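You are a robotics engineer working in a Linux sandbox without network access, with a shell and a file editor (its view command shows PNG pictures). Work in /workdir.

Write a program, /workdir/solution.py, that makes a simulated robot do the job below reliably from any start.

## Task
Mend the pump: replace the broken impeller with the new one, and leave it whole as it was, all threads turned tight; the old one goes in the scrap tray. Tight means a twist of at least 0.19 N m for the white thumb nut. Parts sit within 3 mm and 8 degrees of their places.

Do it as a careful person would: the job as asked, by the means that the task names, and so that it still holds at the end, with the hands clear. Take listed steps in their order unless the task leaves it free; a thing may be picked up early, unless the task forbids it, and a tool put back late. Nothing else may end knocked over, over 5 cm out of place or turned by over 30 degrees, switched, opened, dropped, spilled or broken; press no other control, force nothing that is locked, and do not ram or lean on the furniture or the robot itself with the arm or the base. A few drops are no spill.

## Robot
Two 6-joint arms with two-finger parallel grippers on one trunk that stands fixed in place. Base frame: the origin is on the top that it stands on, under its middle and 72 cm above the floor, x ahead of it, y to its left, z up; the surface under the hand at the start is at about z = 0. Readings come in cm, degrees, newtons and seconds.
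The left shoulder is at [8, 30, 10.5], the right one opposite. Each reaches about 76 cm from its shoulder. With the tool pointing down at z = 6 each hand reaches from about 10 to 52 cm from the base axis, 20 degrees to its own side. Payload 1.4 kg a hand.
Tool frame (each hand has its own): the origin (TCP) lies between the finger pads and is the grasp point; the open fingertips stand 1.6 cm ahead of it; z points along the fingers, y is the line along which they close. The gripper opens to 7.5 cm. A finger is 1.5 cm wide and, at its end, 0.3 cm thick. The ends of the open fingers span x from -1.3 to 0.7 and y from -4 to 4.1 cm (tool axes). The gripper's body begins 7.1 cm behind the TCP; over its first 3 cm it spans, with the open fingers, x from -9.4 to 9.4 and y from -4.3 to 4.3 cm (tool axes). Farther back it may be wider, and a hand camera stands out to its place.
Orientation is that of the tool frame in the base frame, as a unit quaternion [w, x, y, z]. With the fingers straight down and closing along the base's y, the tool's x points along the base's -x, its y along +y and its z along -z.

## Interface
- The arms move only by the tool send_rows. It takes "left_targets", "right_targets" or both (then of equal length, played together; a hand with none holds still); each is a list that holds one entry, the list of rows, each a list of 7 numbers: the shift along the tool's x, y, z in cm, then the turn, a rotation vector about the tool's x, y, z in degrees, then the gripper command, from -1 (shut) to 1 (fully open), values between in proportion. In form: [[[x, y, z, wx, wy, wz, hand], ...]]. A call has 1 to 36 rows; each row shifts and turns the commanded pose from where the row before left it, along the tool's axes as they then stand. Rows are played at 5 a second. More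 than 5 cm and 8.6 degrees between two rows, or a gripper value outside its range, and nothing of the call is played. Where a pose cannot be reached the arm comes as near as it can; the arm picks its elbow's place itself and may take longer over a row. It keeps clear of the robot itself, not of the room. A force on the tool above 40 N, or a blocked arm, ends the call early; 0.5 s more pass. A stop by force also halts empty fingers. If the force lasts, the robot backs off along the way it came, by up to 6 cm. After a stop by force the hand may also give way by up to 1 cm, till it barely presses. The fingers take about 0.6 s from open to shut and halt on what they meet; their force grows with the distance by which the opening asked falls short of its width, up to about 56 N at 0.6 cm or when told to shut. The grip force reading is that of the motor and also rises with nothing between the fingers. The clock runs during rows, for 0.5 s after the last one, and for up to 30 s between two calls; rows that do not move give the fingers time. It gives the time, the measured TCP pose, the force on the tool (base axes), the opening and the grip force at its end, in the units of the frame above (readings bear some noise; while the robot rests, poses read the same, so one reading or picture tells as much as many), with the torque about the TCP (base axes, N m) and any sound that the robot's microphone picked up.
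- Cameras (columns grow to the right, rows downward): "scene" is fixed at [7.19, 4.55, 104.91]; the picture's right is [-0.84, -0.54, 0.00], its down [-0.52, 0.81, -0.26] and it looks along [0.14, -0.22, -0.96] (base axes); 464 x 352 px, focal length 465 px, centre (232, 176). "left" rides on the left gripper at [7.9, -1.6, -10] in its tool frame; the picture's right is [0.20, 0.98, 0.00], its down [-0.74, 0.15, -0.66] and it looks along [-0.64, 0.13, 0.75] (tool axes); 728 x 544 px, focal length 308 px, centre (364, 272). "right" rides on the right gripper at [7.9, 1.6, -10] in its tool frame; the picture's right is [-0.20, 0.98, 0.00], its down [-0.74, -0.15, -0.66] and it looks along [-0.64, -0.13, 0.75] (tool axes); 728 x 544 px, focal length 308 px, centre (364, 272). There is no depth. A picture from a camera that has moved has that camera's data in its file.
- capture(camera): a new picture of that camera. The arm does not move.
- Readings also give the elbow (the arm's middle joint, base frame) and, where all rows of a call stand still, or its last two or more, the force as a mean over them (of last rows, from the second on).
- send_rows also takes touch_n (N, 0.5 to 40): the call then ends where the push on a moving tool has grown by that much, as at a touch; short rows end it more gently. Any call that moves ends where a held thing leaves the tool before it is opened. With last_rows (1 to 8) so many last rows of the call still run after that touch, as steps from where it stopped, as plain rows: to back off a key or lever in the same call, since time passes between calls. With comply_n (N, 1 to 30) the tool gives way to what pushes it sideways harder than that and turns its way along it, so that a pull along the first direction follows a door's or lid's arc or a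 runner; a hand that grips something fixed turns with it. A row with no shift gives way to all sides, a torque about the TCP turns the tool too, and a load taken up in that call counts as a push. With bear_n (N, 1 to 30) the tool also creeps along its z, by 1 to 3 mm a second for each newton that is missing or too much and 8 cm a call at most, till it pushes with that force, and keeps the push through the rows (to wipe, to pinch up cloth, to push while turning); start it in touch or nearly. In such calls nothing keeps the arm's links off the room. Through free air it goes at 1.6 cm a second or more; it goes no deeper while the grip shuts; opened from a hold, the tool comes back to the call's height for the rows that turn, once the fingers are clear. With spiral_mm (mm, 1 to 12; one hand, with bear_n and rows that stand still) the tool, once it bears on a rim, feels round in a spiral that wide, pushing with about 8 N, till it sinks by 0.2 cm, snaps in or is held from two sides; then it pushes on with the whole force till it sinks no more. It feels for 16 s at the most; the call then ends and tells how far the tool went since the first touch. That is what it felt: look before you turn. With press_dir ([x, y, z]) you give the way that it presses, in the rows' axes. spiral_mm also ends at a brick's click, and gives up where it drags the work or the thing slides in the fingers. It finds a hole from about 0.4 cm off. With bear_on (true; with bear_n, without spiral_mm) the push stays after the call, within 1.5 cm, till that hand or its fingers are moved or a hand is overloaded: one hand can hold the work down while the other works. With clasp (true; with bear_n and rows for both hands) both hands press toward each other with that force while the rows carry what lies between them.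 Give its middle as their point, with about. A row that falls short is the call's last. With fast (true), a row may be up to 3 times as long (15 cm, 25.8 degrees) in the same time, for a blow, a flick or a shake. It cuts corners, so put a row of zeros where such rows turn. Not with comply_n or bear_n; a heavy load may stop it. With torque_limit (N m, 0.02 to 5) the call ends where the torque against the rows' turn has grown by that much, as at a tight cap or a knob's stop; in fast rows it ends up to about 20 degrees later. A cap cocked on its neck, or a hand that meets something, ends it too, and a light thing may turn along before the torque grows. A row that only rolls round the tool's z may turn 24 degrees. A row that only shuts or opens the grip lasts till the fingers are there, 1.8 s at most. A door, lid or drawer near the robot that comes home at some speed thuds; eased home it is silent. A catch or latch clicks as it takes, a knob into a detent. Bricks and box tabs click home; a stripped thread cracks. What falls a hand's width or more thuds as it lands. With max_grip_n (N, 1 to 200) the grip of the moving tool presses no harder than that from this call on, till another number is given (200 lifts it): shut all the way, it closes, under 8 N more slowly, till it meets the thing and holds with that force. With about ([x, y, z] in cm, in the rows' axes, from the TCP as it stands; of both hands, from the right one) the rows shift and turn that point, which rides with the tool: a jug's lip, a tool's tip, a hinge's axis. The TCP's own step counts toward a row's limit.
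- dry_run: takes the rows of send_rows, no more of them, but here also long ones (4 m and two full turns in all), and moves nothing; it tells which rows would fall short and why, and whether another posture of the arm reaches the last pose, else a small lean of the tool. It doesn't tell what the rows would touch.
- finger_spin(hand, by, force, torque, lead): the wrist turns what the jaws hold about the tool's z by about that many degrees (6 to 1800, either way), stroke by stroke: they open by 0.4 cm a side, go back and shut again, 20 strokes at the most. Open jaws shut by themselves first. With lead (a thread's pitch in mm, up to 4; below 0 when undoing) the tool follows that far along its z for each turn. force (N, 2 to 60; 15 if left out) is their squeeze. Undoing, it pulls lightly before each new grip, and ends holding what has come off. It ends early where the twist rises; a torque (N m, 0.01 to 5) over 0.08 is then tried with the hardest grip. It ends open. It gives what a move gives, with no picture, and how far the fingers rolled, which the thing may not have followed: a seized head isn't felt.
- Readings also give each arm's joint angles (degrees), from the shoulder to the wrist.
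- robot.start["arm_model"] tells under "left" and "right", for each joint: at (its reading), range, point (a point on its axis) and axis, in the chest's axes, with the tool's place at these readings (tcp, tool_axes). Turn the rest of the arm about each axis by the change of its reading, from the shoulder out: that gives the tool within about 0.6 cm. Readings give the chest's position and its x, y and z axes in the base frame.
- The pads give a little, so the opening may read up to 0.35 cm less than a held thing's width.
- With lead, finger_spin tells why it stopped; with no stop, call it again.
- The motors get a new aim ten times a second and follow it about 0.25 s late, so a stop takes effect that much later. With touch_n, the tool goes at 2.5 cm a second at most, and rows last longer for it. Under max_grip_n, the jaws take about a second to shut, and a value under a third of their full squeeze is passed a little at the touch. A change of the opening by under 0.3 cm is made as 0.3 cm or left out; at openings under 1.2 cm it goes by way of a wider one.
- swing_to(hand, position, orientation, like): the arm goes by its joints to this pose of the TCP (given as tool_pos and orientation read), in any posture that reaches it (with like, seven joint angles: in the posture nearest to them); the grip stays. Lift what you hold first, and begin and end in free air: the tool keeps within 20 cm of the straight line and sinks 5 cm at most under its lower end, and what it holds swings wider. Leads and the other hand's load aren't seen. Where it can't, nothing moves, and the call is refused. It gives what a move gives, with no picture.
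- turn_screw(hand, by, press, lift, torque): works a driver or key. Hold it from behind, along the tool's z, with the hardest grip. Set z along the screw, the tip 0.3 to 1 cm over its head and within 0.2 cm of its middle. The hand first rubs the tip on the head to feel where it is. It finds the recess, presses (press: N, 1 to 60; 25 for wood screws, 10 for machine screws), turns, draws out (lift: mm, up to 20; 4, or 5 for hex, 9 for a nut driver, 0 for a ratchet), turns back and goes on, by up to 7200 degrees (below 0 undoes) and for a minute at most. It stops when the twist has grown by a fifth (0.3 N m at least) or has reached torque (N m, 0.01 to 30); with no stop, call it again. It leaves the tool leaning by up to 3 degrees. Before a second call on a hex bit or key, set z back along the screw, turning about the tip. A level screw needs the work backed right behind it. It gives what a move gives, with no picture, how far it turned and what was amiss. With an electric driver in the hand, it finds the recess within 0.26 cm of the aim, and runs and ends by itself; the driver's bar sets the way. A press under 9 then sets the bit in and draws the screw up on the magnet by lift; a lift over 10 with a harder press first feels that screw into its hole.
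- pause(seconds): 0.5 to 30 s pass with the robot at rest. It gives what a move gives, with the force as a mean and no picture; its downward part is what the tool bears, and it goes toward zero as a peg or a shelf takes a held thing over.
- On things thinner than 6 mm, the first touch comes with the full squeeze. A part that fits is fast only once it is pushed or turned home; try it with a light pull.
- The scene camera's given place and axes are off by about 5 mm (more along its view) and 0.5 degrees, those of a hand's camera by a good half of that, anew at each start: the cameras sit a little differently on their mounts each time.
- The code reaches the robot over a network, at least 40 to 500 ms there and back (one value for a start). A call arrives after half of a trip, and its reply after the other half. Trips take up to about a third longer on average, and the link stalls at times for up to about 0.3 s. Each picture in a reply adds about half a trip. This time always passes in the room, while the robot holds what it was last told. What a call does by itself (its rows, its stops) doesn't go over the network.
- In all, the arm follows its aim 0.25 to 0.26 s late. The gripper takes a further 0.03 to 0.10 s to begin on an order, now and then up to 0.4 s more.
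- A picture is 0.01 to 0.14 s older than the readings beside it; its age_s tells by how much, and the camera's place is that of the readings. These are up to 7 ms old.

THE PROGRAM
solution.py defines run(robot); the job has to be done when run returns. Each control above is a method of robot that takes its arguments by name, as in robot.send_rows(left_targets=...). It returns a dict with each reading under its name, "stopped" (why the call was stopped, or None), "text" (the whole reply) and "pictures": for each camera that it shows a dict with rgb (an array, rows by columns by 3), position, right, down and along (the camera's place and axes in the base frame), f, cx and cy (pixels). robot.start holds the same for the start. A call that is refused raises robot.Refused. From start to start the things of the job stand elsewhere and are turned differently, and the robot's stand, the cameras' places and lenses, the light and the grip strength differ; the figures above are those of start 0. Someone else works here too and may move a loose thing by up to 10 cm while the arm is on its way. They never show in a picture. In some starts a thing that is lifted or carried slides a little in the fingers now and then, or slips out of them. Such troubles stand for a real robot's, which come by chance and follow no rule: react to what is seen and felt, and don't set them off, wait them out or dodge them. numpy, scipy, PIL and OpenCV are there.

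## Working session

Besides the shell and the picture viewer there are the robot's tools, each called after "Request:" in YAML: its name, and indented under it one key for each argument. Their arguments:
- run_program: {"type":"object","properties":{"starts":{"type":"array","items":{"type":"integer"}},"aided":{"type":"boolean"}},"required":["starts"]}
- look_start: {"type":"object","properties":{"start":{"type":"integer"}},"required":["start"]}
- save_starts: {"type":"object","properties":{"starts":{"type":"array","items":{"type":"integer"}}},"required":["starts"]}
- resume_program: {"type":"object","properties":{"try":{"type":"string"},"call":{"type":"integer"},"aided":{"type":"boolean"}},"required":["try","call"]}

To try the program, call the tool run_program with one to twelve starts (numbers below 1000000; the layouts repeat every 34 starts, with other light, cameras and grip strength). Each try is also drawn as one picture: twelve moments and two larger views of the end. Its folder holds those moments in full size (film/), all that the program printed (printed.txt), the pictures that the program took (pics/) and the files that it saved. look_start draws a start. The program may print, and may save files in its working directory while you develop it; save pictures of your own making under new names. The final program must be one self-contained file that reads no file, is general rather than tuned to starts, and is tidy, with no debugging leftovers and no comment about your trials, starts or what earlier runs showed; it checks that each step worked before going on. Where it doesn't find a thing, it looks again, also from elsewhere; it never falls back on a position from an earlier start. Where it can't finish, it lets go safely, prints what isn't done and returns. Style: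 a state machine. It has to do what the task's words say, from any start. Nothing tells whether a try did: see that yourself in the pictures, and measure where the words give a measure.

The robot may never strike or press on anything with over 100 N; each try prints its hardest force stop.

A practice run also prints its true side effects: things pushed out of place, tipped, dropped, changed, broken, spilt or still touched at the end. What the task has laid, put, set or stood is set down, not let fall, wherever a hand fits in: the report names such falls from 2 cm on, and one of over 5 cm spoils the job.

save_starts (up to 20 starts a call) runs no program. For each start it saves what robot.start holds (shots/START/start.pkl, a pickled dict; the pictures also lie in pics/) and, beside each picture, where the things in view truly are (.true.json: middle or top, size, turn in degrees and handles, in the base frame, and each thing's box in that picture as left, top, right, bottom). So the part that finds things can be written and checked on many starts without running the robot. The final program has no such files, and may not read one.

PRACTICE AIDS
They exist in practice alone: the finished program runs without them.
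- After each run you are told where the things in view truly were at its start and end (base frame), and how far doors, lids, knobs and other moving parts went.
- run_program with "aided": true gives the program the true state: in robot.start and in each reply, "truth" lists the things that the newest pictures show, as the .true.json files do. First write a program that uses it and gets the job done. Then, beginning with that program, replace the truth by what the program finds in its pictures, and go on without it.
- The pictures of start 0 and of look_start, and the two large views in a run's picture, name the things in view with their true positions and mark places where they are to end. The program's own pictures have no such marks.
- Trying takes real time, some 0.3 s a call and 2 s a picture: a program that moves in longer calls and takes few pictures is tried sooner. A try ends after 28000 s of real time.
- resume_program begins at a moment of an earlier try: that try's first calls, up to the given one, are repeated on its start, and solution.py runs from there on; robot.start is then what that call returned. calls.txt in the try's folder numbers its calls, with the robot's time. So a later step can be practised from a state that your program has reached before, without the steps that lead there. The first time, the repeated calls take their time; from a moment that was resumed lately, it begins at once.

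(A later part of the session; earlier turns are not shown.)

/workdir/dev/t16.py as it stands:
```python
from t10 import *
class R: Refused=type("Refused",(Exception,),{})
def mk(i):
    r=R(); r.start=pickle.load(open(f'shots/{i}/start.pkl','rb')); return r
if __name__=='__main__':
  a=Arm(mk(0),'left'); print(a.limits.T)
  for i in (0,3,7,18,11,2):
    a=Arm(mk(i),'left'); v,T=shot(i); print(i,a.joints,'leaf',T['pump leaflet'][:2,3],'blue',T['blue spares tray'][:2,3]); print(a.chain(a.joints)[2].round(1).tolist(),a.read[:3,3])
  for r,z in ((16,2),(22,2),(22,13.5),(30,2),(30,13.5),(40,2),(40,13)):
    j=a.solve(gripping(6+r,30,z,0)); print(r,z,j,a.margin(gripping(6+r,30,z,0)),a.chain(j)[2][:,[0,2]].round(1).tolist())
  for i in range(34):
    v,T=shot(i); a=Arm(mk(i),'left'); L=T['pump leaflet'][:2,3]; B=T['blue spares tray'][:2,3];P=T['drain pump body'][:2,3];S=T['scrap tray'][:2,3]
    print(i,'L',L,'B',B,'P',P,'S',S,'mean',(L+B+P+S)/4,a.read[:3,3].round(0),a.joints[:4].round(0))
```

```bash
cd /workdir && cat src/d_arm.py src/f1_mover.py
```

```text
# ---------------------------------------------------------------- an arm

class Trouble(Exception):
    """A step did not work."""


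class Moved(Trouble):
    """The pump or a tray is not where it was."""


class Lost(Trouble):
    """A loose part is not where it was."""


class Arm:
    """One arm. Its methods take true poses; pictures of level things correct its readings."""

    JOINTS = (0, 1, 3, 4, 5, 6)
    STIFFNESS = 26.0  # N for each cm that the command lies beyond the tool

    def __init__(self, robot, side):
        self.robot, self.side = robot, side
        self.mirror = 1 if side == "right" else -1
        model = robot.start["arm_model"][side]
        chest = np.array(robot.start["chest position"], float)
        self.home = np.array(model["at"], float)[list(self.JOINTS)]
        self.limits = np.array(model["range"], float)[list(self.JOINTS)]
        self.axes = np.array(model["axis"], float)[list(self.JOINTS)]
        self.pivots = np.array(model["point"], float)[list(self.JOINTS)] + chest
        turn = Rotation.from_matrix(np.array(model["tool_axes"], float).T).as_rotvec()
        self.home_tool = pose(chest + model["tcp"], np.degrees(turn))
        self.base = self.pivots[0, :2]
        self.errors = np.zeros(12)  # each joint's offset, and its sag under the hand's weight
        self.sightings = []
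        ahead = pointing_down(*(self.base + (34, 0)), 11.4, 0)
        self.datum = self.influence(self.solve(ahead), ahead[:3, 3]) * np.c_[[1, 1, 0, 0, 0, 0]]
        self.heard = ""
        self.note(robot.start)
        self.command = self.read.copy()
        self.hand = 1.0
        self.given_mount = inv(self.read) @ camera_pose(robot.start["pictures"][side])
        self.mount = self.given_mount  # the camera's pose on the hand,
        self.checked = False           # and whether that has been measured

    # ---- readings and kinematics

    def note(self, reply):
        self.reply = reply
        w, x, y, z = reply[self.side + "_orientation"]
        self.read = pose(reply[self.side + "_tool_pos"], np.degrees(Rotation.from_quat([x, y, z, w]).as_rotvec()))
        self.joints = np.array(reply[self.side + "_joint angles"], float)[list(self.JOINTS)]
        self.gap = reply[self.side + "_finger_gap"]
        self.force = np.array(reply[self.side + "_force"], float)
        self.torque = np.array(reply[self.side + "_wrist_torque"], float)
        self.heard += str(reply.get("heard", ""))
        return reply

    def chain(self, joints):
        """The tool's pose, and the joints' axes and pivots, at these joint angles."""
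        T, axes, pivots = np.eye(4), [], []
        for axis, pivot, angle in zip(self.axes, self.pivots, joints - self.home):
            axes.append(T[:3, :3] @ axis)
            pivots.append(apply(T, pivot))
            T = T @ pose(pivot, axis * angle) @ pose(-pivot)
        return T @ self.home_tool, np.array(axes), np.array(pivots)

    def influence(self, joints, point):
        """How a point on the tool shifts and turns for each unit of self.errors."""
        tool, axes, pivots = self.chain(joints)
        motion = np.vstack([np.radians(np.cross(axes, point - pivots)).T, axes.T])
        load = (np.cross(apply(tool, (-3, 0, -11)) - pivots, (0, 0, -1)) * axes).sum(1) / 30
        return np.hstack([motion, motion * load])

    def sensitivity(self, joints, point):
        """The same as against the readings, whose x and y are right with the hand straight ahead."""
        return self.influence(joints, point) - self.datum

    def correction(self, joints):
        """What takes a read pose to the true one at these joint angles."""
        tcp = self.chain(joints)[0][:3, 3]
        error = self.sensitivity(joints, tcp) @ self.errors
        return pose(tcp + error[:3], error[3:]) @ pose(-tcp)

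    @property
    def tool(self):
        return self.correction(self.joints) @ self.read

    def solve(self, target, joints=None):
        """The joint angles, elbow up or near the given ones, whose reading is the target; None if out of reach."""
        if joints is None:
            wrist = apply(target, (-4.3, 0, -13))[:2] - self.base
            swing, reach = bearing(wrist) * self.axes[0, 2], norm(wrist)
            roll = wrap(bearing(wrist) - bearing(-target[:2, 0]))
            joints = np.array([swing, 2.0 * (reach - 27), 90 - 1.5 * (reach - 30), 75, 90, roll])
        for _ in range(25):
            tool, axes, pivots = self.chain(joints)
            error = np.concatenate([target[:3, 3] - tool[:3, 3], turn_of(target @ inv(tool))])
            if norm(error) < 0.01:
                return joints
            motion = np.vstack([np.radians(np.cross(axes, tool[:3, 3] - pivots)).T, axes.T])
            step = np.linalg.solve(motion.T @ motion + 1e-4 * np.eye(6), motion.T @ error)
            joints = joints + step * min(1.0, 20 / np.abs(step).max())
        return None

    def as_read(self, target):
        """The reading at which the tool truly is at the target, and its joint angles (None if out of reach)."""
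        goal, joints = inv(self.correction(self.joints)) @ target, self.solve(target)
        for _ in range(3):
            if joints is not None:
                goal = inv(self.correction(joints)) @ target
                joints = self.solve(goal, joints)
        return goal, joints

    def attains(self, target, margin):
        """The joint angles at a true pose; None unless they keep this far from their stops."""
        joints = self.as_read(target)[1]
        if joints is None or np.minimum(joints - self.limits[:, 0], self.limits[:, 1] - joints).min() < margin:
            return None
        return joints

    def body(self, joints):
        """Spheres (x, y, z, radius) that take in the arm and its hand, all but the fingers."""
        tool, _, pivots = self.chain(joints)
        pieces = ((np.linspace(pivots[1], pivots[2], 5), 4.0), (np.linspace(pivots[2], pivots[3], 9), np.linspace(6, 4.5, 9)),
                  (pivots[4:], 6.0), (apply(tool, HAND), 1.5))
        return np.vstack([np.insert(points, 3, radius, axis=1) for points, radius in pieces])

    def learn(self, view, outline, place, floor, anchored=False):
        """Fit the joints' errors to all sightings of things that stand level on a floor of known height.

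        Anchored sightings are all of one thing in one place. Corrects the view, and gives the place anew.
        """
        middle = pose(outline.middle)
        noise = np.array([0.12, 0.12, 0.06 + 0.2 / outline.size, 2.2 / outline.size, 2.2 / outline.size, 0.5])
        weights = np.array([anchored, anchored, 1, 1, 1, anchored]) / noise
        self.sightings.append((view.joints, inv(view.correction) @ place @ middle, floor + middle[2, 3], weights))
        rows = [np.diag(1 / np.array([1.5] * 6 + [0.2, 1.0, 1.5, 1.5, 0.7, 0.3] + [3.0, 3.0, 6.0]))]
        values = [np.zeros(15)]
        for joints, seen, height, weights in self.sightings:
            first = self.sightings[0][1] if weights[0] else seen
            level = upright(*first[:2, 3], height, yaw_of(first))
            slope = np.hstack([self.sensitivity(joints, seen[:3, 3]), -np.eye(6)[:, [0, 1, 5]]])
            rows.append(slope * weights[:, None])
            values.append(np.concatenate([(level - seen)[:3, 3], turn_of(level @ inv(seen))]) * weights)
        self.errors = np.linalg.lstsq(np.vstack(rows), np.concatenate(values), rcond=None)[0][:12]
        change = self.correction(view.joints) @ inv(view.correction)
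        view.camera, view.tool, view.correction = change @ view.camera, change @ view.tool, change @ view.correction
        return change @ place

    # ---- pictures

    def look(self):
        picture = self.robot.capture(camera=self.side)["pictures"][self.side]
        view = View(picture, self.tool @ self.mount, self.tool, self.gap)
        view.joints, view.correction = self.joints, self.correction(self.joints)
        return view

    def prospect(self, tool):
        """What a picture would take in from this tool pose."""
        return View(self.robot.start["pictures"][self.side], tool @ self.mount, tool, 7.5)

    def find_fingers(self):
        """Measure how the camera sits on the hand, from the open fingers' outline."""
        picture = self.robot.capture(camera=self.side)["pictures"][self.side]
        given = self.given_mount
        view = View(picture, given)
        steps = [(*(given[:3, 2] * d), 0, 0, 0) for d in np.arange(-0.9, 1, 0.3)]
        shape = finger_outline(self.mirror)
        fit = view.find(shape, np.eye(4), (0.5, 0.5, 0.5, 0.01, 0.01, 0.01), 19, steps)
        log("fingers", (round(fit.score, 2), fit.place[:3, 3]))
        if fit.score > 0.7:
            self.mount, self.checked = shifted(given, -fit.place[:3, 3]), True

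    # ---- motion

    def rows(self, steps, shift, turn):
        """Rows from the present command on. A step is a pose, an opening (float) or a wait (int)."""
        rows, here, hand = [], self.command, self.hand
        for step in steps:
            if isinstance(step, int):
                rows += [[0.0] * 6 + [hand]] * step
            elif isinstance(step, float):
                hand = round(float(np.clip(step / 3.75 - 1, -1, 1)), 2)
                rows.append([0.0] * 6 + [hand])
            else:
                start, whole = here, offset(here, self.as_read(step)[0])
                count = int(np.ceil(max(norm(whole[:3]) / shift, norm(whole[3:]) / turn, 1e-6)))
                for k in range(1, count + 1):
                    row = np.round(offset(here, start @ pose(whole[:3] * k / count, whole[3:] * k / count)), 2)
                    rows.append([*map(float, row), hand])
                    here = here @ pose(row[:3], row[3:])
        return rows

    def go(self, *steps, shift=3.0, turn=8.0, **options):
        """Play the steps, with straight lines between poses; gives why it stopped, or None."""
        rows = self.rows(steps, shift, turn)
        if turn > 8.5:
            options["fast"] = True
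        for first in range(0, len(rows), 36):
            part = rows[first:first + 36]
            reply = self.note(self.robot.send_rows(**{self.side + "_targets": [part]}, **options))
            for row in part:
                self.command = self.command @ pose(row[:3], row[3:6])
            self.hand = part[-1][6]
            stop = reply["stopped"] or next((key for key in reply if "out of reach" in key), None)
            if stop:
                self.command = self.read.copy()
                return stop
        return None

    def push(self, force, seconds, **options):
        """Bear straight down. That leaves the command just under the tool."""
        here, under = (self.as_read(shifted(self.tool, (0, 0, z)))[0] for z in (0, -1))
        down = [round(float(value), 3) for value in offset(here, under)[:3]]
        if not self.go(int(5 * seconds), bear_n=force, press_dir=down, **options):
            self.command = shifted(self.command, (0, 0, (self.read - self.command)[2, 3] - force / self.STIFFNESS))

    def catch_up(self):
        """Creep up till the faintest force stops the hand; after a stop, the command starts from the reading again."""
        if not self.go(shifted(self.aim, (0, 0, 0.6)), shift=0.1, touch_n=0.5):
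            log("NO STOP", self)
            self.command = self.read.copy()

    @property
    def astray(self):
        """Whether the tool rests farther from its command than it does in free air."""
        lag = offset(self.read, self.command)
        return norm(lag[:3]) > 0.7 or norm(lag[3:]) > 2.8

    @property
    def aim(self):
        """The true pose that the present command stands for."""
        joints = self.solve(self.command, self.joints)
        return self.correction(self.joints if joints is None else joints) @ self.command

    def settle(self, target, within=0.06, lean=0.7, tries=6):
        """Correct the command until the tool rests at the target."""
        for _ in range(tries):
            error = offset(self.tool, target)
            away = target[:3, 3] - self.tool[:3, 3]
            if norm(away[:2]) < within and abs(away[2]) < 2 * within and norm(error[3:]) < lean:
                break
            aim = self.aim @ pose(0.7 * error[:3], 0.5 * error[3:])
            if norm((aim - self.tool)[:3, 3]) > 2.2 or self.go(aim, 3):
                raise Trouble(f"the {self.side} hand is held up")


# ---------------------------------------------------------------- getting about

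class Mover:
    """An arm at the bench: it finds its way between the things there, and keeps the pump in sight."""

    ROLLS = (0, 20, -20, 40, -40, 60, -60, 80, -80, 100, -100)

    def __init__(self, arm, bench):
        self.arm, self.bench = arm, bench
        self.load = None
        self.other = None  # the other arm, which is parked while this one works
        self.folded = tilt_of(arm.read @ FLIP) > 45
        self.parked = False
        self.waiting = np.zeros((0, 4))  # the spheres that this arm takes up while the other one works

    @property
    def grip(self):
        """The upright frame between the fingertips."""
        return self.arm.tool @ inv(LEANING)

    @property
    def hang(self):
        """How far the load hangs under the fingertips."""
        return max(self.load.hold, -self.load.lowest(LEANING @ self.load.held)) if self.load else 0.0

    def outward(self, spot):
        return bearing(np.asarray(spot)[:2] - self.arm.base)

    # ---- reach

    def room(self, tool, obstacle, closely=False):
        """How far the arm stays from the shelf, and from an obstacle, at a tool pose; below 0 if it cannot be there."""
        arm, bench = self.arm, self.bench
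        joints = arm.attains(tool, 4) if bench.headroom(tool, closely) > (0.7 if closely else 1.0) else None
        if joints is None:
            return -9.0
        body = arm.body(joints)
        return min(bench.shelf_room(body), apart(body, obstacle))

    def is_free(self, tool, closely=False):
        return self.room(tool, self.other.waiting, closely) > 2.2

    def can_reach(self, spot, heights, yaw, lean=15):
        return all(self.is_free(gripping(*spot[:2], z, yaw, lean)) for z in heights)

    def best_yaw(self, spot, heights, rolls=ROLLS):
        yaws = (self.outward(spot) + roll for roll in rolls)
        return next((yaw for yaw in yaws if self.can_reach(spot, heights, yaw)), None)

    def heights_at(self, spot, part):
        """The least and greatest height of the fingertips as they take or leave a part at this spot."""
        return self.bench.floor(spot) + part.hold, self.bench.passing_height(spot) + part.hold

    def reaches(self, spot, part):
        return self.best_yaw(spot, self.heights_at(spot, part)) is not None

    # ---- moving

    def check_grip(self):
        """Notice if the load is lost."""
        if self.load and self.arm.gap < self.load.narrowest - 0.7:
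            log("dropped", self.arm)
            part, self.load = self.load, None
            part.place = levelled(self.arm.tool @ part.held, 0)
            part.lost = part.fallen = True
            raise Trouble(f"the {part.name} slipped out of the fingers")

    def move(self, *steps, **options):
        """Play the steps; gives why it stopped, or None."""
        self.parked = False
        stop = self.arm.go(*steps, **options)
        self.check_grip()
        return stop

    def glide(self, *steps, **options):
        """Play steps that should meet nothing. What stops the left forearm is the shelf, nearer than was thought."""
        stop = self.move(*steps, **options)
        if stop:
            if "forearm" in stop and self.arm.side == "left":
                self.bench.shelf = self.bench.shelf - (1, 1.5, 0)
            raise Trouble(f"the {self.arm.side} arm was stopped: {stop}")

    def trim(self, target):
        """If the hand has come to rest well off a target in free air, bring its command in step and go there again."""
        if self.arm.astray:
            log("trim", offset(self.arm.read, self.arm.command))
            self.arm.catch_up()
            self.glide(target, 3, shift=1)

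    def route(self, ends, pull, sway, lateness):
        """Tool poses round the arm's foot, from one end (radius, bearing, roll, height) to the other.

        Midway they are drawn in by pull and swung forward by sway; the wrist rolls early or late.
        """
        change = ends[1] - ends[0]
        length = np.hypot(abs(change[0]) + 2 * pull, np.radians(abs(change[1]) + 2 * sway) * ends[0][0])
        path = []
        for t in np.linspace(0, 1, int(max(length / 2.5, abs(change[1] + change[2]) / 12)) + 2):
            radius, out, roll, z = ends[0] + change * (t, t, t ** lateness, t)
            out -= np.clip(out, -sway, sway) * np.sin(np.pi * t)
            spot = self.arm.base + polar(radius - pull * np.sin(np.pi * t), out)
            path.append(gripping(*spot, max(z, self.bench.passing_height(spot) + self.hang), out + roll))
        return path

    def route_end(self, tool):
        """Where a route (radius, bearing, roll, height) ends over a tool pose, or as near to that as the arm can be."""
        grip = tool @ inv(LEANING)
        radius, out = norm(grip[:2, 3] - self.arm.base), self.outward(grip[:3, 3])
        rolls = wrap(yaw_of(grip) - out) * np.linspace(1, 0, 7)
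        for reach in np.linspace(radius, 30, 7):
            spot = self.arm.base + polar(reach, out)
            yaw = self.best_yaw(spot, [self.bench.passing_height(spot) + self.hang], rolls)
            if yaw is not None:
                return np.array([reach, out, yaw - out, grip[2, 3]])
        return np.array([radius, out, rolls[0], grip[2, 3]])

    def best_route(self, target):
        """The plainest route over a tool pose that is free, or else the one that is most nearly so."""
        ends, routes = [self.route_end(self.arm.tool), self.route_end(target)], []
        for sway, lateness, pull in product((0, 20), (1, 0.5, 2), (0, 4, 8)):
            route = self.route(ends, pull, sway, lateness)
            routes.append((sum(not self.is_free(tool) for tool in route[1:-1]), route))
            if not routes[-1][0]:
                break
        return min(routes, key=lambda option: option[0])[1]

    def travel(self, target, rest=4):
        """Go up, across and down again to a tool pose."""
        path = self.best_route(target)
        self.glide(path[0], 1, *path[1:], 1, target, rest, shift=3.0, turn=14)
        self.trim(target)
        if norm((self.arm.tool - target)[:3, 3]) > 2.5:
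            raise Trouble(f"the {self.arm.side} arm was held up on its way")

    @property
    def widest(self):
        """The farthest bearing to which the raised arm may swing out."""
        arm, bench = self.arm, self.bench
        for azimuth in range(30, -60, -5):
            ray = [(*(arm.base + polar(r, -azimuth * arm.mirror)), 37, 6) for r in range(0, 40, 2)]
            if bench.shelf is None or bench.shelf_room(np.array(ray)) > 3:
                break
        return -azimuth * arm.mirror

    def high_pose(self, inward=0, radius=17.0):
        """A pose with the hand high, turned in by this angle from the widest bearing."""
        yaw = np.clip(self.widest + inward * self.arm.mirror, -60, 60)
        return pointing_down(*(self.arm.base + polar(radius, yaw)), 15.0, yaw)

    def folded_pose(self, azimuth):
        """The arm folded as far as its readings allow, so that it passes under the shelf."""
        read = gripping(*(self.arm.base + polar(25.5, azimuth)), 11.2, azimuth, 56)
        return self.arm.correction(self.arm.solve(read)) @ read

    @property
    def rest_azimuth(self):
        """How far the folded arm swings out: not far under the shelf, where other things stand."""
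        aside = self.bench.shelf[1] + 7 - self.arm.base[1] if self.arm.side == "left" else 99
        return -self.arm.mirror * float(np.degrees(np.arcsin(np.clip(aside / 25, 0, 0.5))))

    def curve(self, start, end):
        """Tool poses from one to another, round the arm's foot; the arm swings early and stretches late."""
        first, last = (upright(*self.arm.base, 0, self.outward(tool[:3, 3])) for tool in (start, end))
        near = inv(first) @ start
        change, swing = offset(near, inv(last) @ end), yaw_of(last) - yaw_of(first)
        return [first @ upright(0, 0, 0, t * swing) @ near @ pose(t * t * change[:3], t * t * change[3:])
                for t in np.linspace(0, 1, int(abs(swing) / 7 + norm(change[:3]) / 4) + 2)[1:]]

    def swing_folded(self, azimuth):
        folded = self.folded_pose(self.outward(self.arm.tool[:3, 3]))
        self.folded = True
        self.glide(folded, *self.curve(folded, self.folded_pose(azimuth)), 2)
        self.trim(self.folded_pose(azimuth))

    def unfold(self):
        if self.folded:
            self.swing_folded(self.widest)
            self.glide(self.high_pose(), 2)
            self.folded = False

    def stand_by(self, inward=0, radius=17.0):
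        """Take the hand to a high pose."""
        self.unfold()
        here, tool = self.arm.tool, self.high_pose(inward, radius)
        if self.arm.sightings:
            self.travel(tool)
        else:
            self.glide(shifted(here, (0, 0, max(14.5 - here[2, 3], 0))), 1, tool, 4)

    def park(self):
        """Fold the arm, and swing it out of the other one's way."""
        if not self.parked:
            if not self.folded:
                self.stand_by()
            self.swing_folded(self.rest_azimuth)
            self.parked = True

    # ---- looking

    def check_camera(self):
        for inward, radius in ((0, 24), (15, 27), (30, 24), (45, 27)):
            if not self.arm.checked:
                self.arm.go(7.5)
                self.stand_by(inward, radius)
                self.arm.find_fingers()
        if not self.arm.checked:
            raise Trouble(f"the {self.arm.side} camera does not make out its fingers")

    def loaded(self, shape, view):
        """The pump's outline with the load in front of it."""
        if self.load:
            shape.join(self.load.outline, inv(self.bench.pump) @ view.tool @ self.load.held, edges=False)
        return shape

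    def calibrate(self):
        """Learn the arm's errors, and the pump's place, from three views of the pump."""
        arm, bench = self.arm, self.bench
        arm.sightings = []
        for rolls in ((0, 20, -20, 40, -40), (-70, -50, -30), (70, 50, 30)):
            yaw = self.best_yaw(bench.pump[:2, 3], [14], rolls)
            if yaw is None:
                continue
            self.travel(gripping(*bench.pump[:2, 3], 14, yaw), 6)
            view = arm.look()
            shape = self.loaded(bench.pump_outline(), view)
            fit = view.locate(shape, bench.pump, 0.75)
            log("first", view, fit)
            if fit.score > 0.6:
                bench.pump = levelled(arm.learn(view, shape, fit.place, 0, anchored=True), 9)
        if not arm.sightings:
            raise Moved(f"the {arm.side} camera does not find the pump")

    def see_pump(self, view=None, learn=False):
        """Update the pump's pose from a picture."""
        view, bench = view or self.arm.look(), self.bench
        shape = self.loaded(bench.pump_outline(), view)
        fit = view.locate(shape, bench.pump, 0.62)
        log("pump", view, fit)
        if fit.score < 0.52:
            raise Moved("the pump is not where it was")
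        place = self.arm.learn(view, shape, fit.place, 0) if learn and fit.score > 0.7 else fit.place
        bench.pump = levelled(place, 9)

    def see_load(self, view):
        """Update how the load sits in the fingers; whether that is still much as it was gripped."""
        part = self.load
        prior = view.tool @ part.gripped
        slides = [(0, 0, z, *(view.tool[:3, 1] * angle)) for z in np.arange(part.hold - part.height, 0.5, 0.3)
                  for angle in range(-30, 31, 5)]
        depths = view.depths(apply(prior, part.outline.middle), np.linspace(-0.5, 0.5, 5))
        firm = view.find(part.outline, prior, (0.4, 0.4, 0.4, 0.3, 0.3, 1), 10, depths)
        loose = view.find(part.outline, prior, (1, 1, 1, 8, 8, 8), 16, slides, 12)
        fit = loose if loose.support > firm.support + 0.08 else firm
        change = displacement(prior, fit.place, part.outline.middle)
        slid = fit is loose and (norm(change[:3]) > 0.8 or norm(change[3:5]) > max(4, 11 / part.outline.size))
        log("load", view, fit)
        log("slid" if slid else "  firm", (round(firm.support, 2), round(loose.support, 2), change))
        if fit.score > 0.4:
            sight = apply(fit.place, part.outline.middle) - view.eye
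            part.held = inv(view.tool) @ shifted(fit.place, sight / sight[2] * part.misjudged)
        return fit.score > 0.4 and not slid

    def check_load(self):
        """Take a picture in which the load has to sit as it was gripped."""
        view = self.arm.look()
        if not self.see_load(view):
            raise Trouble(f"the {self.load.name} has slid in the fingers")
        return view
```

```bash
cd /workdir && (timeout 560 python3 dev/mock.py 2 9 22 32 > /tmp/m1.txt 2>&1 &) ; timeout 560 python3 dev/mock.py 1 8 12 19 > /tmp/m2.txt 2>&1; sleep 15; cat /tmp/m1.txt /tmp/m2.txt | cut -c1-400
```

```text
2 sim 1218s calls 512 cpu 24s apart 2.6 shelf 3.3 The pump is mended. |  []  [] []
9 sim 1168s calls 476 cpu 21s apart 2.8 shelf 0.7 The pump is mended. |  [] ['use', 'park', 'stand_by', 'glide', '(30.08 24.12 14.50 | 0.5 0.2 -0.5)', 10] [] []
22 sim 1177s calls 484 cpu 22s apart 2.3 shelf 2.1 The pump is mended. |  [] ['use', 'park', 'stand_by', 'glide', '(39.95 29.59 14.50 | 0.5 0.5 0.5)', 14] [] []
32 sim 1150s calls 470 cpu 21s apart 2.4 shelf 2.3 The pump is mended. |  []  [] []
1 sim 1158s calls 479 cpu 22s apart 2.6 shelf 1.9 The pump is mended. |  [] ['use', 'park', 'stand_by', 'glide', '(30.14 24.12 14.50 | 0.6 0.3 -0.5)', 10] [] []
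8 sim 1087s calls 452 cpu 24s apart 3.2 shelf 2.7 The pump is mended. |  []  [] []
12 sim 1133s calls 466 cpu 21s apart 2.5 shelf 2.2 The pump is mended. |  [] ['lay_down', 'hold_over', 'travel', 'glide', '(24.53 13.54 9.48 | -2.4 14.8 9.0)', 12] [] []
19 sim 1130s calls 464 cpu 22s apart 3.0 shelf 3.2 The pump is mended. |  []  [] []
```

```bash
cd /workdir && cat src/f2_handler.py
```

```text
# ---------------------------------------------------------------- loose parts

class Way(NamedTuple):
    """How the hand stands as it takes or leaves a part."""
    yaw: float
    lean: float

    def at(self, x, y, z):
        return gripping(x, y, z, *self)

    def about(self, part, back=0.0):
        """The tool pose with the fingers round a part, however it lies, or drawn back this far from it."""
        x, y, z = apply(part.place, (0, 0, part.handle[0]))
        return self.at(x, y, max(z - 0.6, part.lowest(part.place) + 0.3)) @ pose((0, 0, -back))


class Handler(Mover):
    """It also finds, picks up and sets down the parts that lie on the bench."""

    LEANS = range(-38, 43, 5)

    # ---- finding

    def make_out(self, view, part, spots, spacing, tilts):
        """The best fit of a part near any of the spots, lying at any of the tilts; None if there is none."""
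        coloured, fits = self.bench.colour_test(view, part), []
        for attitudes in map(part.attitudes, tilts):
            fits += view.hunt(part.outline_at(attitudes[0]), spots, spacing, attitudes, part.leeway, 12, 3, coloured)
        fits.sort(key=lambda fit: -fit.support - view.crosswise(part.outline_at(fit.place), fit.place))
        if part.small:
            fits = [view.in_depth(part.outline, fit.place, 6) for fit in fits if fit.support > 0.3]
        elif fits and fits[0].score < 0.7:
            propped = spread_over((0.3, 0.9, 1.5), range(-20, 21, 10), (-10, 0, 10))
            fits += [view.find(part.outline_at(fit.place), fit.place, (3, 3, 1.5, 20, 20, 10), 40, propped, 8)
                     for fit in fits[:12:2]]
        fits.sort(key=lambda fit: 0.25 * view.filled(part.outline, fit.place) - fit.support)
        log("  made out", [(round(f.support, 2), round(view.filled(part.outline, f.place), 2), round(tilt_of(f.place)), f.place[:2, 3].round(1)) for f in fits[:6]])
        return next((fit for fit in fits if self.bench.is_part(view, part, fit)), None)

    def see_part(self, part, close=False):
        """Update the pose of a part that lies under the hand. Which way up it lies shows only from afar, at a slant."""
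        arm, bench = self.arm, self.bench
        view, floor = arm.look(), bench.floor(part.spot)
        if part.small:
            fit = view.find(part.outline, part.place, part.leeway, 50)
            if fit.score < 0.8:
                fit = best_of([fit, view.in_depth(part.outline, part.place, 30)])
        else:
            fit = view.locate(part.outline_at(part.place), part.place, 0.68, part.yaws if part.period < 360 else (0,))
        telling = not close and view.slant(apply(part.place, part.outline.middle)) > 18
        if not bench.is_part(view, part, fit) or (part.fallen and part.small and telling):
            tilts = sorted(part.tilts, key=lambda tilt: abs(tilt - tilt_of(part.place)))[:None if telling else 1]
            fit = self.make_out(view, part, [np.array([*part.spot, floor])], 6, tilts)
        log(part.name, view, fit)
        if fit is None:
            part.lost = part.fallen = True
            raise Lost(f"the {part.name} is not where it was")
        part.place = fit.place
        if not part.small and tilt_of(fit.place) < (5 if arm.sightings else 9) and bench.floor(part.spot) < 1:
            part.place = levelled(arm.learn(view, part.outline, fit.place, bench.floor(part.spot)), 1.5)

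    def outlooks(self, centre, spots):
        """Tool poses to search round a centre from, each with how well it shows each of the spots."""
        arm = self.arm
        for radius, swing, roll, lean in product(range(16, 41, 6), range(-60, 61, 20), range(-100, 101, 50), (0, 15)):
            out = self.outward(centre) + swing
            tool = gripping(*(arm.base + polar(radius, out)), 14, out + roll, lean)
            if abs(out) < 100 and self.is_free(tool):
                view = arm.prospect(tool)
                hidden = self.bench.hides(view, spots + (0, 0, 0.5))
                whole = np.all([view.shows(spots + (*polar(2, angle), 0.5)) for angle in range(0, 360, 90)], 0)
                yield tool, (whole & ~hidden) * np.interp(np.linalg.norm(spots - view.eye, axis=1), (25, 38), (1, 0))

    def search(self, part):
        """Look for a lost part, in the likeliest places first, till two pictures agree; whether it was found."""
        arm, bench = self.arm, self.bench
        spots = [spot for spot in grid((0, 52), (-62, 62), 4) if apply(inv(bench.leaflet), spot)[0] < 0]
        spots += [apply(bench.pump, (*spot, 0)) for spot in (*STUDS, (0, 0))]
        spots = np.array([(*spot[:2], bench.floor(spot)) for spot in spots] + [apply(bench.pump @ part.seat, (0, 0, 0.3))])

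        def around(centre, reach):
            return 1 / (1 + (np.linalg.norm(spots[:, :2] - centre[:2], axis=1) / reach) ** 3)

        odds, outlooks, finds = around(part.spot, 8), list(self.outlooks(part.spot, spots)), []
        arm.go(7.5)
        for count in range(11):
            if not outlooks or count >= 8 + 2 * len(finds):
                break
            tool, seen = max(outlooks, key=lambda outlook: odds @ outlook[1])
            outlooks = [outlook for outlook in outlooks if norm(((outlook[0] - tool) @ arm.mount)[:3, 3]) > 4]
            self.travel(tool)
            view = arm.look()
            fit = self.make_out(view, part, spots[seen > 0], 4, part.tilts)
            log("search", view, fit)
            odds *= 1 - 0.9 * seen
            if fit:
                middle = apply(fit.place, part.outline.middle)
                finds.append((middle, view.slant(middle) > 18, fit))
                alike = [find for find in finds if norm(find[0] - middle) < 1.8]
                if len(alike) > 1:
                    part.place, part.lost = max(alike, key=lambda find: (find[1], find[2].support))[2].place, False
                    break
                odds += 3 * odds.sum() * around(middle, 2)
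        return not part.lost

    # ---- picking up

    def snags(self, width, *tools):
        """How many points of the fingers, opened for this width, would come close to anything at these poses."""
        points = finger_points(min(width + 2.6, 7.5))
        return self.bench.snags(np.vstack([apply(tool, points) for tool in tools]), 0.15)

    def pick_yaw(self, part, for_pump=False):
        """The yaw to grip a part at from above, such that the hand can also bring it to its seat; None if there is none."""
        spot, seat = part.spot, self.bench.pump @ part.seat
        low, high = self.heights_at(spot, part)
        options = []
        for roll in range(-100, 101, 10):
            yaw = self.outward(spot) + roll
            there = wrap(yaw + yaw_of(seat) - yaw_of(part.place) - self.outward(seat[:3, 3]), part.period)
            if part.standing and not self.snags(part.width, *(part.grasp(yaw, lift) for lift in (0.3, 2, 4, 6))):
                options.append((roll ** 2 + for_pump * there ** 2, yaw, self.outward(seat[:3, 3]) + there))
        at_seat = (seat[2, 3] + part.hold, self.bench.ceiling + part.hold) if for_pump and part.period == 360 else ()
        return next((yaw for _, yaw, there in sorted(options)
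                     if self.can_reach(spot, (low, high), yaw) and self.can_reach(seat[:2, 3], at_seat, there)), None)

    def approach(self, part, tool):
        """Look at a part from this pose; whether it lies much as it was taken to lie."""
        spot, place = part.spot, part.place
        self.arm.go(part.handle[1] + 2.6)
        self.travel(tool)
        self.see_part(part)
        return norm(part.spot - spot) < 2.5 and tilt_of(inv(place) @ part.place) < 15

    def shut_on(self, part, place, anyhow=False):
        """Shut the fingers on a part that lies at this pose, by its usual grip or anyhow."""
        arm = self.arm
        arm.go(0.0, 2)
        log("shut", arm)
        part.missed = arm.gap < part.narrowest - 0.35 if anyhow else abs(arm.gap - part.width) > 0.35
        if part.missed:
            raise Trouble(f"the fingers did not get the {part.name}")
        part.held, part.misjudged = inv(arm.tool) @ place, 0.0
        part.held[1, 3] -= apply(part.held, (0, 0, part.handle[0] if anyhow else part.hold + 0.6))[1]
        part.fitted = part.fallen = part.lost = False
        part.place, part.gripped, part.tried, self.load = None, part.held, [], part

    def pick_up(self, part, for_pump=True):
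        """Take a part up from where it lies, upright."""
        for _ in range(12):
            yaw = self.pick_yaw(part, for_pump)
            hover = self.bench.floor(part.spot) + part.height + (1.8 if self.arm.sightings else 4)
            if yaw is None:
                self.retrieve(part)
            elif self.approach(part, gripping(*part.spot, hover, yaw)):
                break
        else:
            raise Trouble(f"the {part.name} does not stand still and upright")
        self.glide(part.grasp(yaw, part.height + 1.2 - part.hold), 1, part.grasp(yaw, 0.6), 3, shift=1)
        self.see_part(part, close=True)
        if not part.standing:
            raise Trouble(f"the {part.name} has fallen over")
        self.arm.settle(part.grasp(yaw), 0.12, 1.0)
        self.shut_on(part, part.place)
        self.glide(shifted(self.arm.aim, (0, 0, 1.5)), 1, shift=0.75)

    def takes(self, part):
        """The ways in which the hand can take a part as it lies, each with how awkward it is."""
        yaws = {self.outward(part.spot) + roll: 0 for roll in range(-120, 121, 15)}
        if 30 < tilt_of(part.place) < 150:  # a small part turns to fit the fingers, any other is taken along its axis
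            turns = [turn for turn in range(0, 360, 15) if part.small or abs(wrap(turn, 180)) < 20]
            yaws = {bearing(part.place[:2, 2]) + turn: abs(wrap(turn, 180)) // 30 for turn in turns}
        ways, width = {}, part.handle[1]
        for way in (Way(yaw, lean) for yaw in yaws for lean in self.LEANS):
            near, tool = way.about(part, 5), way.about(part)
            over = Way(way.yaw, (way.lean + 15) / 2).at(*near[:2, 3], near[2, 3] + 2)
            if all(self.is_free(step, closely=True) for step in (tool, near, over)) and not self.snags(width, over, near):
                snags = self.snags(width, way.about(part, 2.5), shifted(tool, (0, 0, 0.3)))
                failures = sum(abs(wrap(way.yaw - yaw)) + abs(way.lean - lean) < 25 for yaw, lean in part.tried)
                if snags < 10:
                    ways[way] = snags + yaws[way.yaw] + 4 * failures
        return ways

    def effort(self, part):
        """How awkward it is for this arm to get a part; 0 if it can simply pick it up."""
        return 0 if self.pick_yaw(part) is not None else 3 + min(self.takes(part).values(), default=999)

    def leaves(self, spot, part):
        """The ways in which the hand can leave a part at a spot, at the yaw that allows most."""
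        def is_open(way):
            tools = [way.at(*spot, part.hold + lift) for lift in (0.2, part.height + 2)]
            return all(map(self.is_free, tools)) and not self.snags(part.width, *tools)

        yaws = self.outward(spot) + np.array([70, -70, 90, -90, 50, -50, 0])
        return max(([Way(yaw, lean) for lean in self.LEANS if is_open(Way(yaw, lean))] for yaw in yaws), key=len)

    def retrieve(self, part):
        """Take up a part that has fallen over or lies awkwardly, and set it down as upright as the wrist allows."""
        arm, berth, takes = self.arm, self.free_spot(part, leans=8 if part.standing else 15), self.takes(part)

        def cost(ways):
            take, leave = ways
            tilt = tilt_of(leaning(leave.lean) @ inv(take.at(0, 0, 0)) @ part.place)
            return tilt + 0.05 * abs(take.lean - 15) + 30 * takes[take]

        take, leave = min(product(takes, self.leaves(berth, part)), key=cost, default=(None, None))
        if take is None:
            raise Trouble(f"the fingers do not get at the {part.name}")
        log("retrieve", (round(take.yaw), take.lean, takes[take], round(leave.yaw), leave.lean, round(cost((take, leave))), berth))
        with suppress(Lost):  # in the hand's shadow it may not show; then the fingers tell
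            if not self.approach(part, take.about(part, 5)):
                return
        part.tried.append(take)
        near, opening = take.about(part, 5), arm.gap
        if not self.move(take.about(part), 2, shift=0.4, touch_n=7):
            arm.settle(take.about(part), 0.15, 1.5, 2)
        with suppress(Trouble):
            self.shut_on(part, part.place, anyhow=True)
        if self.load and self.move(shifted(arm.tool, (0, 0, 0.4)), near, 1, shift=0.5, touch_n=12):
            part.place, part.missed, self.load = arm.tool @ part.held, True, None
        if part.missed:
            part.lost = part.fallen = True
            self.move(float(opening), near, 1, shift=0.5)
            raise Trouble(f"the fingers did not get the {part.name}")
        foot = part.lowest(leave.at(*berth, 0) @ part.held)
        self.travel(leave.at(*berth, 2 - foot), 2)
        self.let_down(0.0)
        part.fallen, part.period = True, min(part.period, 30 if part.small else 120)

    # ---- setting down

    def free_spot(self, part, other=None, leans=0):
        """Keep a clear spot for a part that this arm reaches, best at so many leans, and also the other arm, if any."""
        bench, workers = self.bench, [self, other] if other else [self]
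        pump = bench.pump[:2, 3]

        def suits(spot):
            return (norm(spot - pump) > 13 and bench.elbow_room(spot, part) > part.radius + 0.5
                    and all(worker.reaches(spot, part) for worker in workers))

        def merit(spot):
            room = min(bench.elbow_room(spot, part) - max(part.radius, 2.5), 3.0) - 0.5 * max(16 - spot[0], 0)
            return room - 0.05 * norm(spot - pump) - 0.04 * max(abs(norm(spot - w.arm.base) - 31) for w in workers)

        def freedom(spot):
            return leans and min(len(self.leaves(spot, part)), leans)

        if part.berth is None or not suits(part.berth) or freedom(part.berth) < leans:
            spots = [spot[:2] for spot in grid((12, 47), (-46, 46), 1.5)]
            spots = [s for s in spots if norm(s - pump) > 14 and all(20 < norm(s - w.arm.base) < 48 for w in workers)]
            best = islice(filter(suits, sorted(spots, key=merit, reverse=True)), 0, 4 * leans + 1, 3)
            part.berth = max(best, key=freedom, default=None)
        if part.berth is None:
            raise Trouble(f"there is no room to lay down the {part.name}")
        return part.berth

    def hold_over(self, spot):
        """Carry the load over a spot; gives a picture from there."""
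        part = self.load
        yaw = self.best_yaw(spot, self.heights_at(spot, part))
        if yaw is None:
            raise Trouble(f"the place for the {part.name} is out of reach")
        self.travel(gripping(*spot, self.bench.floor(spot) + part.height + self.hang - part.hold + 1.0, yaw), 3)
        view = self.arm.look()
        self.see_load(view)
        return view

    def let_down(self, floor):
        """Lower the load till it touches the floor, let go and lift the hand."""
        part, arm = self.load, self.arm
        for _ in range(3):
            foot = part.lowest(arm.tool @ part.held) - floor
            stop = self.move(shifted(arm.aim, (0, 0, -max(foot, 0) - 0.8)), 2, shift=0.15, touch_n=6)
            log("touch", arm)
            if stop and part.lowest(arm.tool @ part.held) < floor + 0.7:
                break
        part.place, self.load = levelled(arm.tool @ part.held, part.outline.middle[2]), None
        part.place[2, 3] = np.clip(part.place[2, 3], floor - 0.25, floor + 0.25)
        arm.go(arm.gap + 1.7, 1, shifted(arm.aim, (0, 0, part.height - part.hold + 1.2)), 4, shift=1.5)

    def set_down(self, spot):
        """Stand the load, which is held over this spot, on it, and see that it is there."""
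        part, arm, floor = self.load, self.arm, self.bench.floor(spot)
        facing = yaw_of(arm.tool @ part.held)
        tools = (upright(*spot, floor, facing + roll) @ inv(part.held) for roll in self.ROLLS)
        level = next(filter(self.is_free, tools), None)
        if level is None:
            part.fallen = True
        else:
            self.glide(shifted(level, (0, 0, 1.2)), 1, shift=1)
        self.let_down(floor)
        self.see_part(part)

    def lay_down(self, other=None):
        """Set the load down on the table, where this arm and the other one, if any, can reach it."""
        spot = self.free_spot(self.load, other)
        self.hold_over(spot)
        self.set_down(spot)
```

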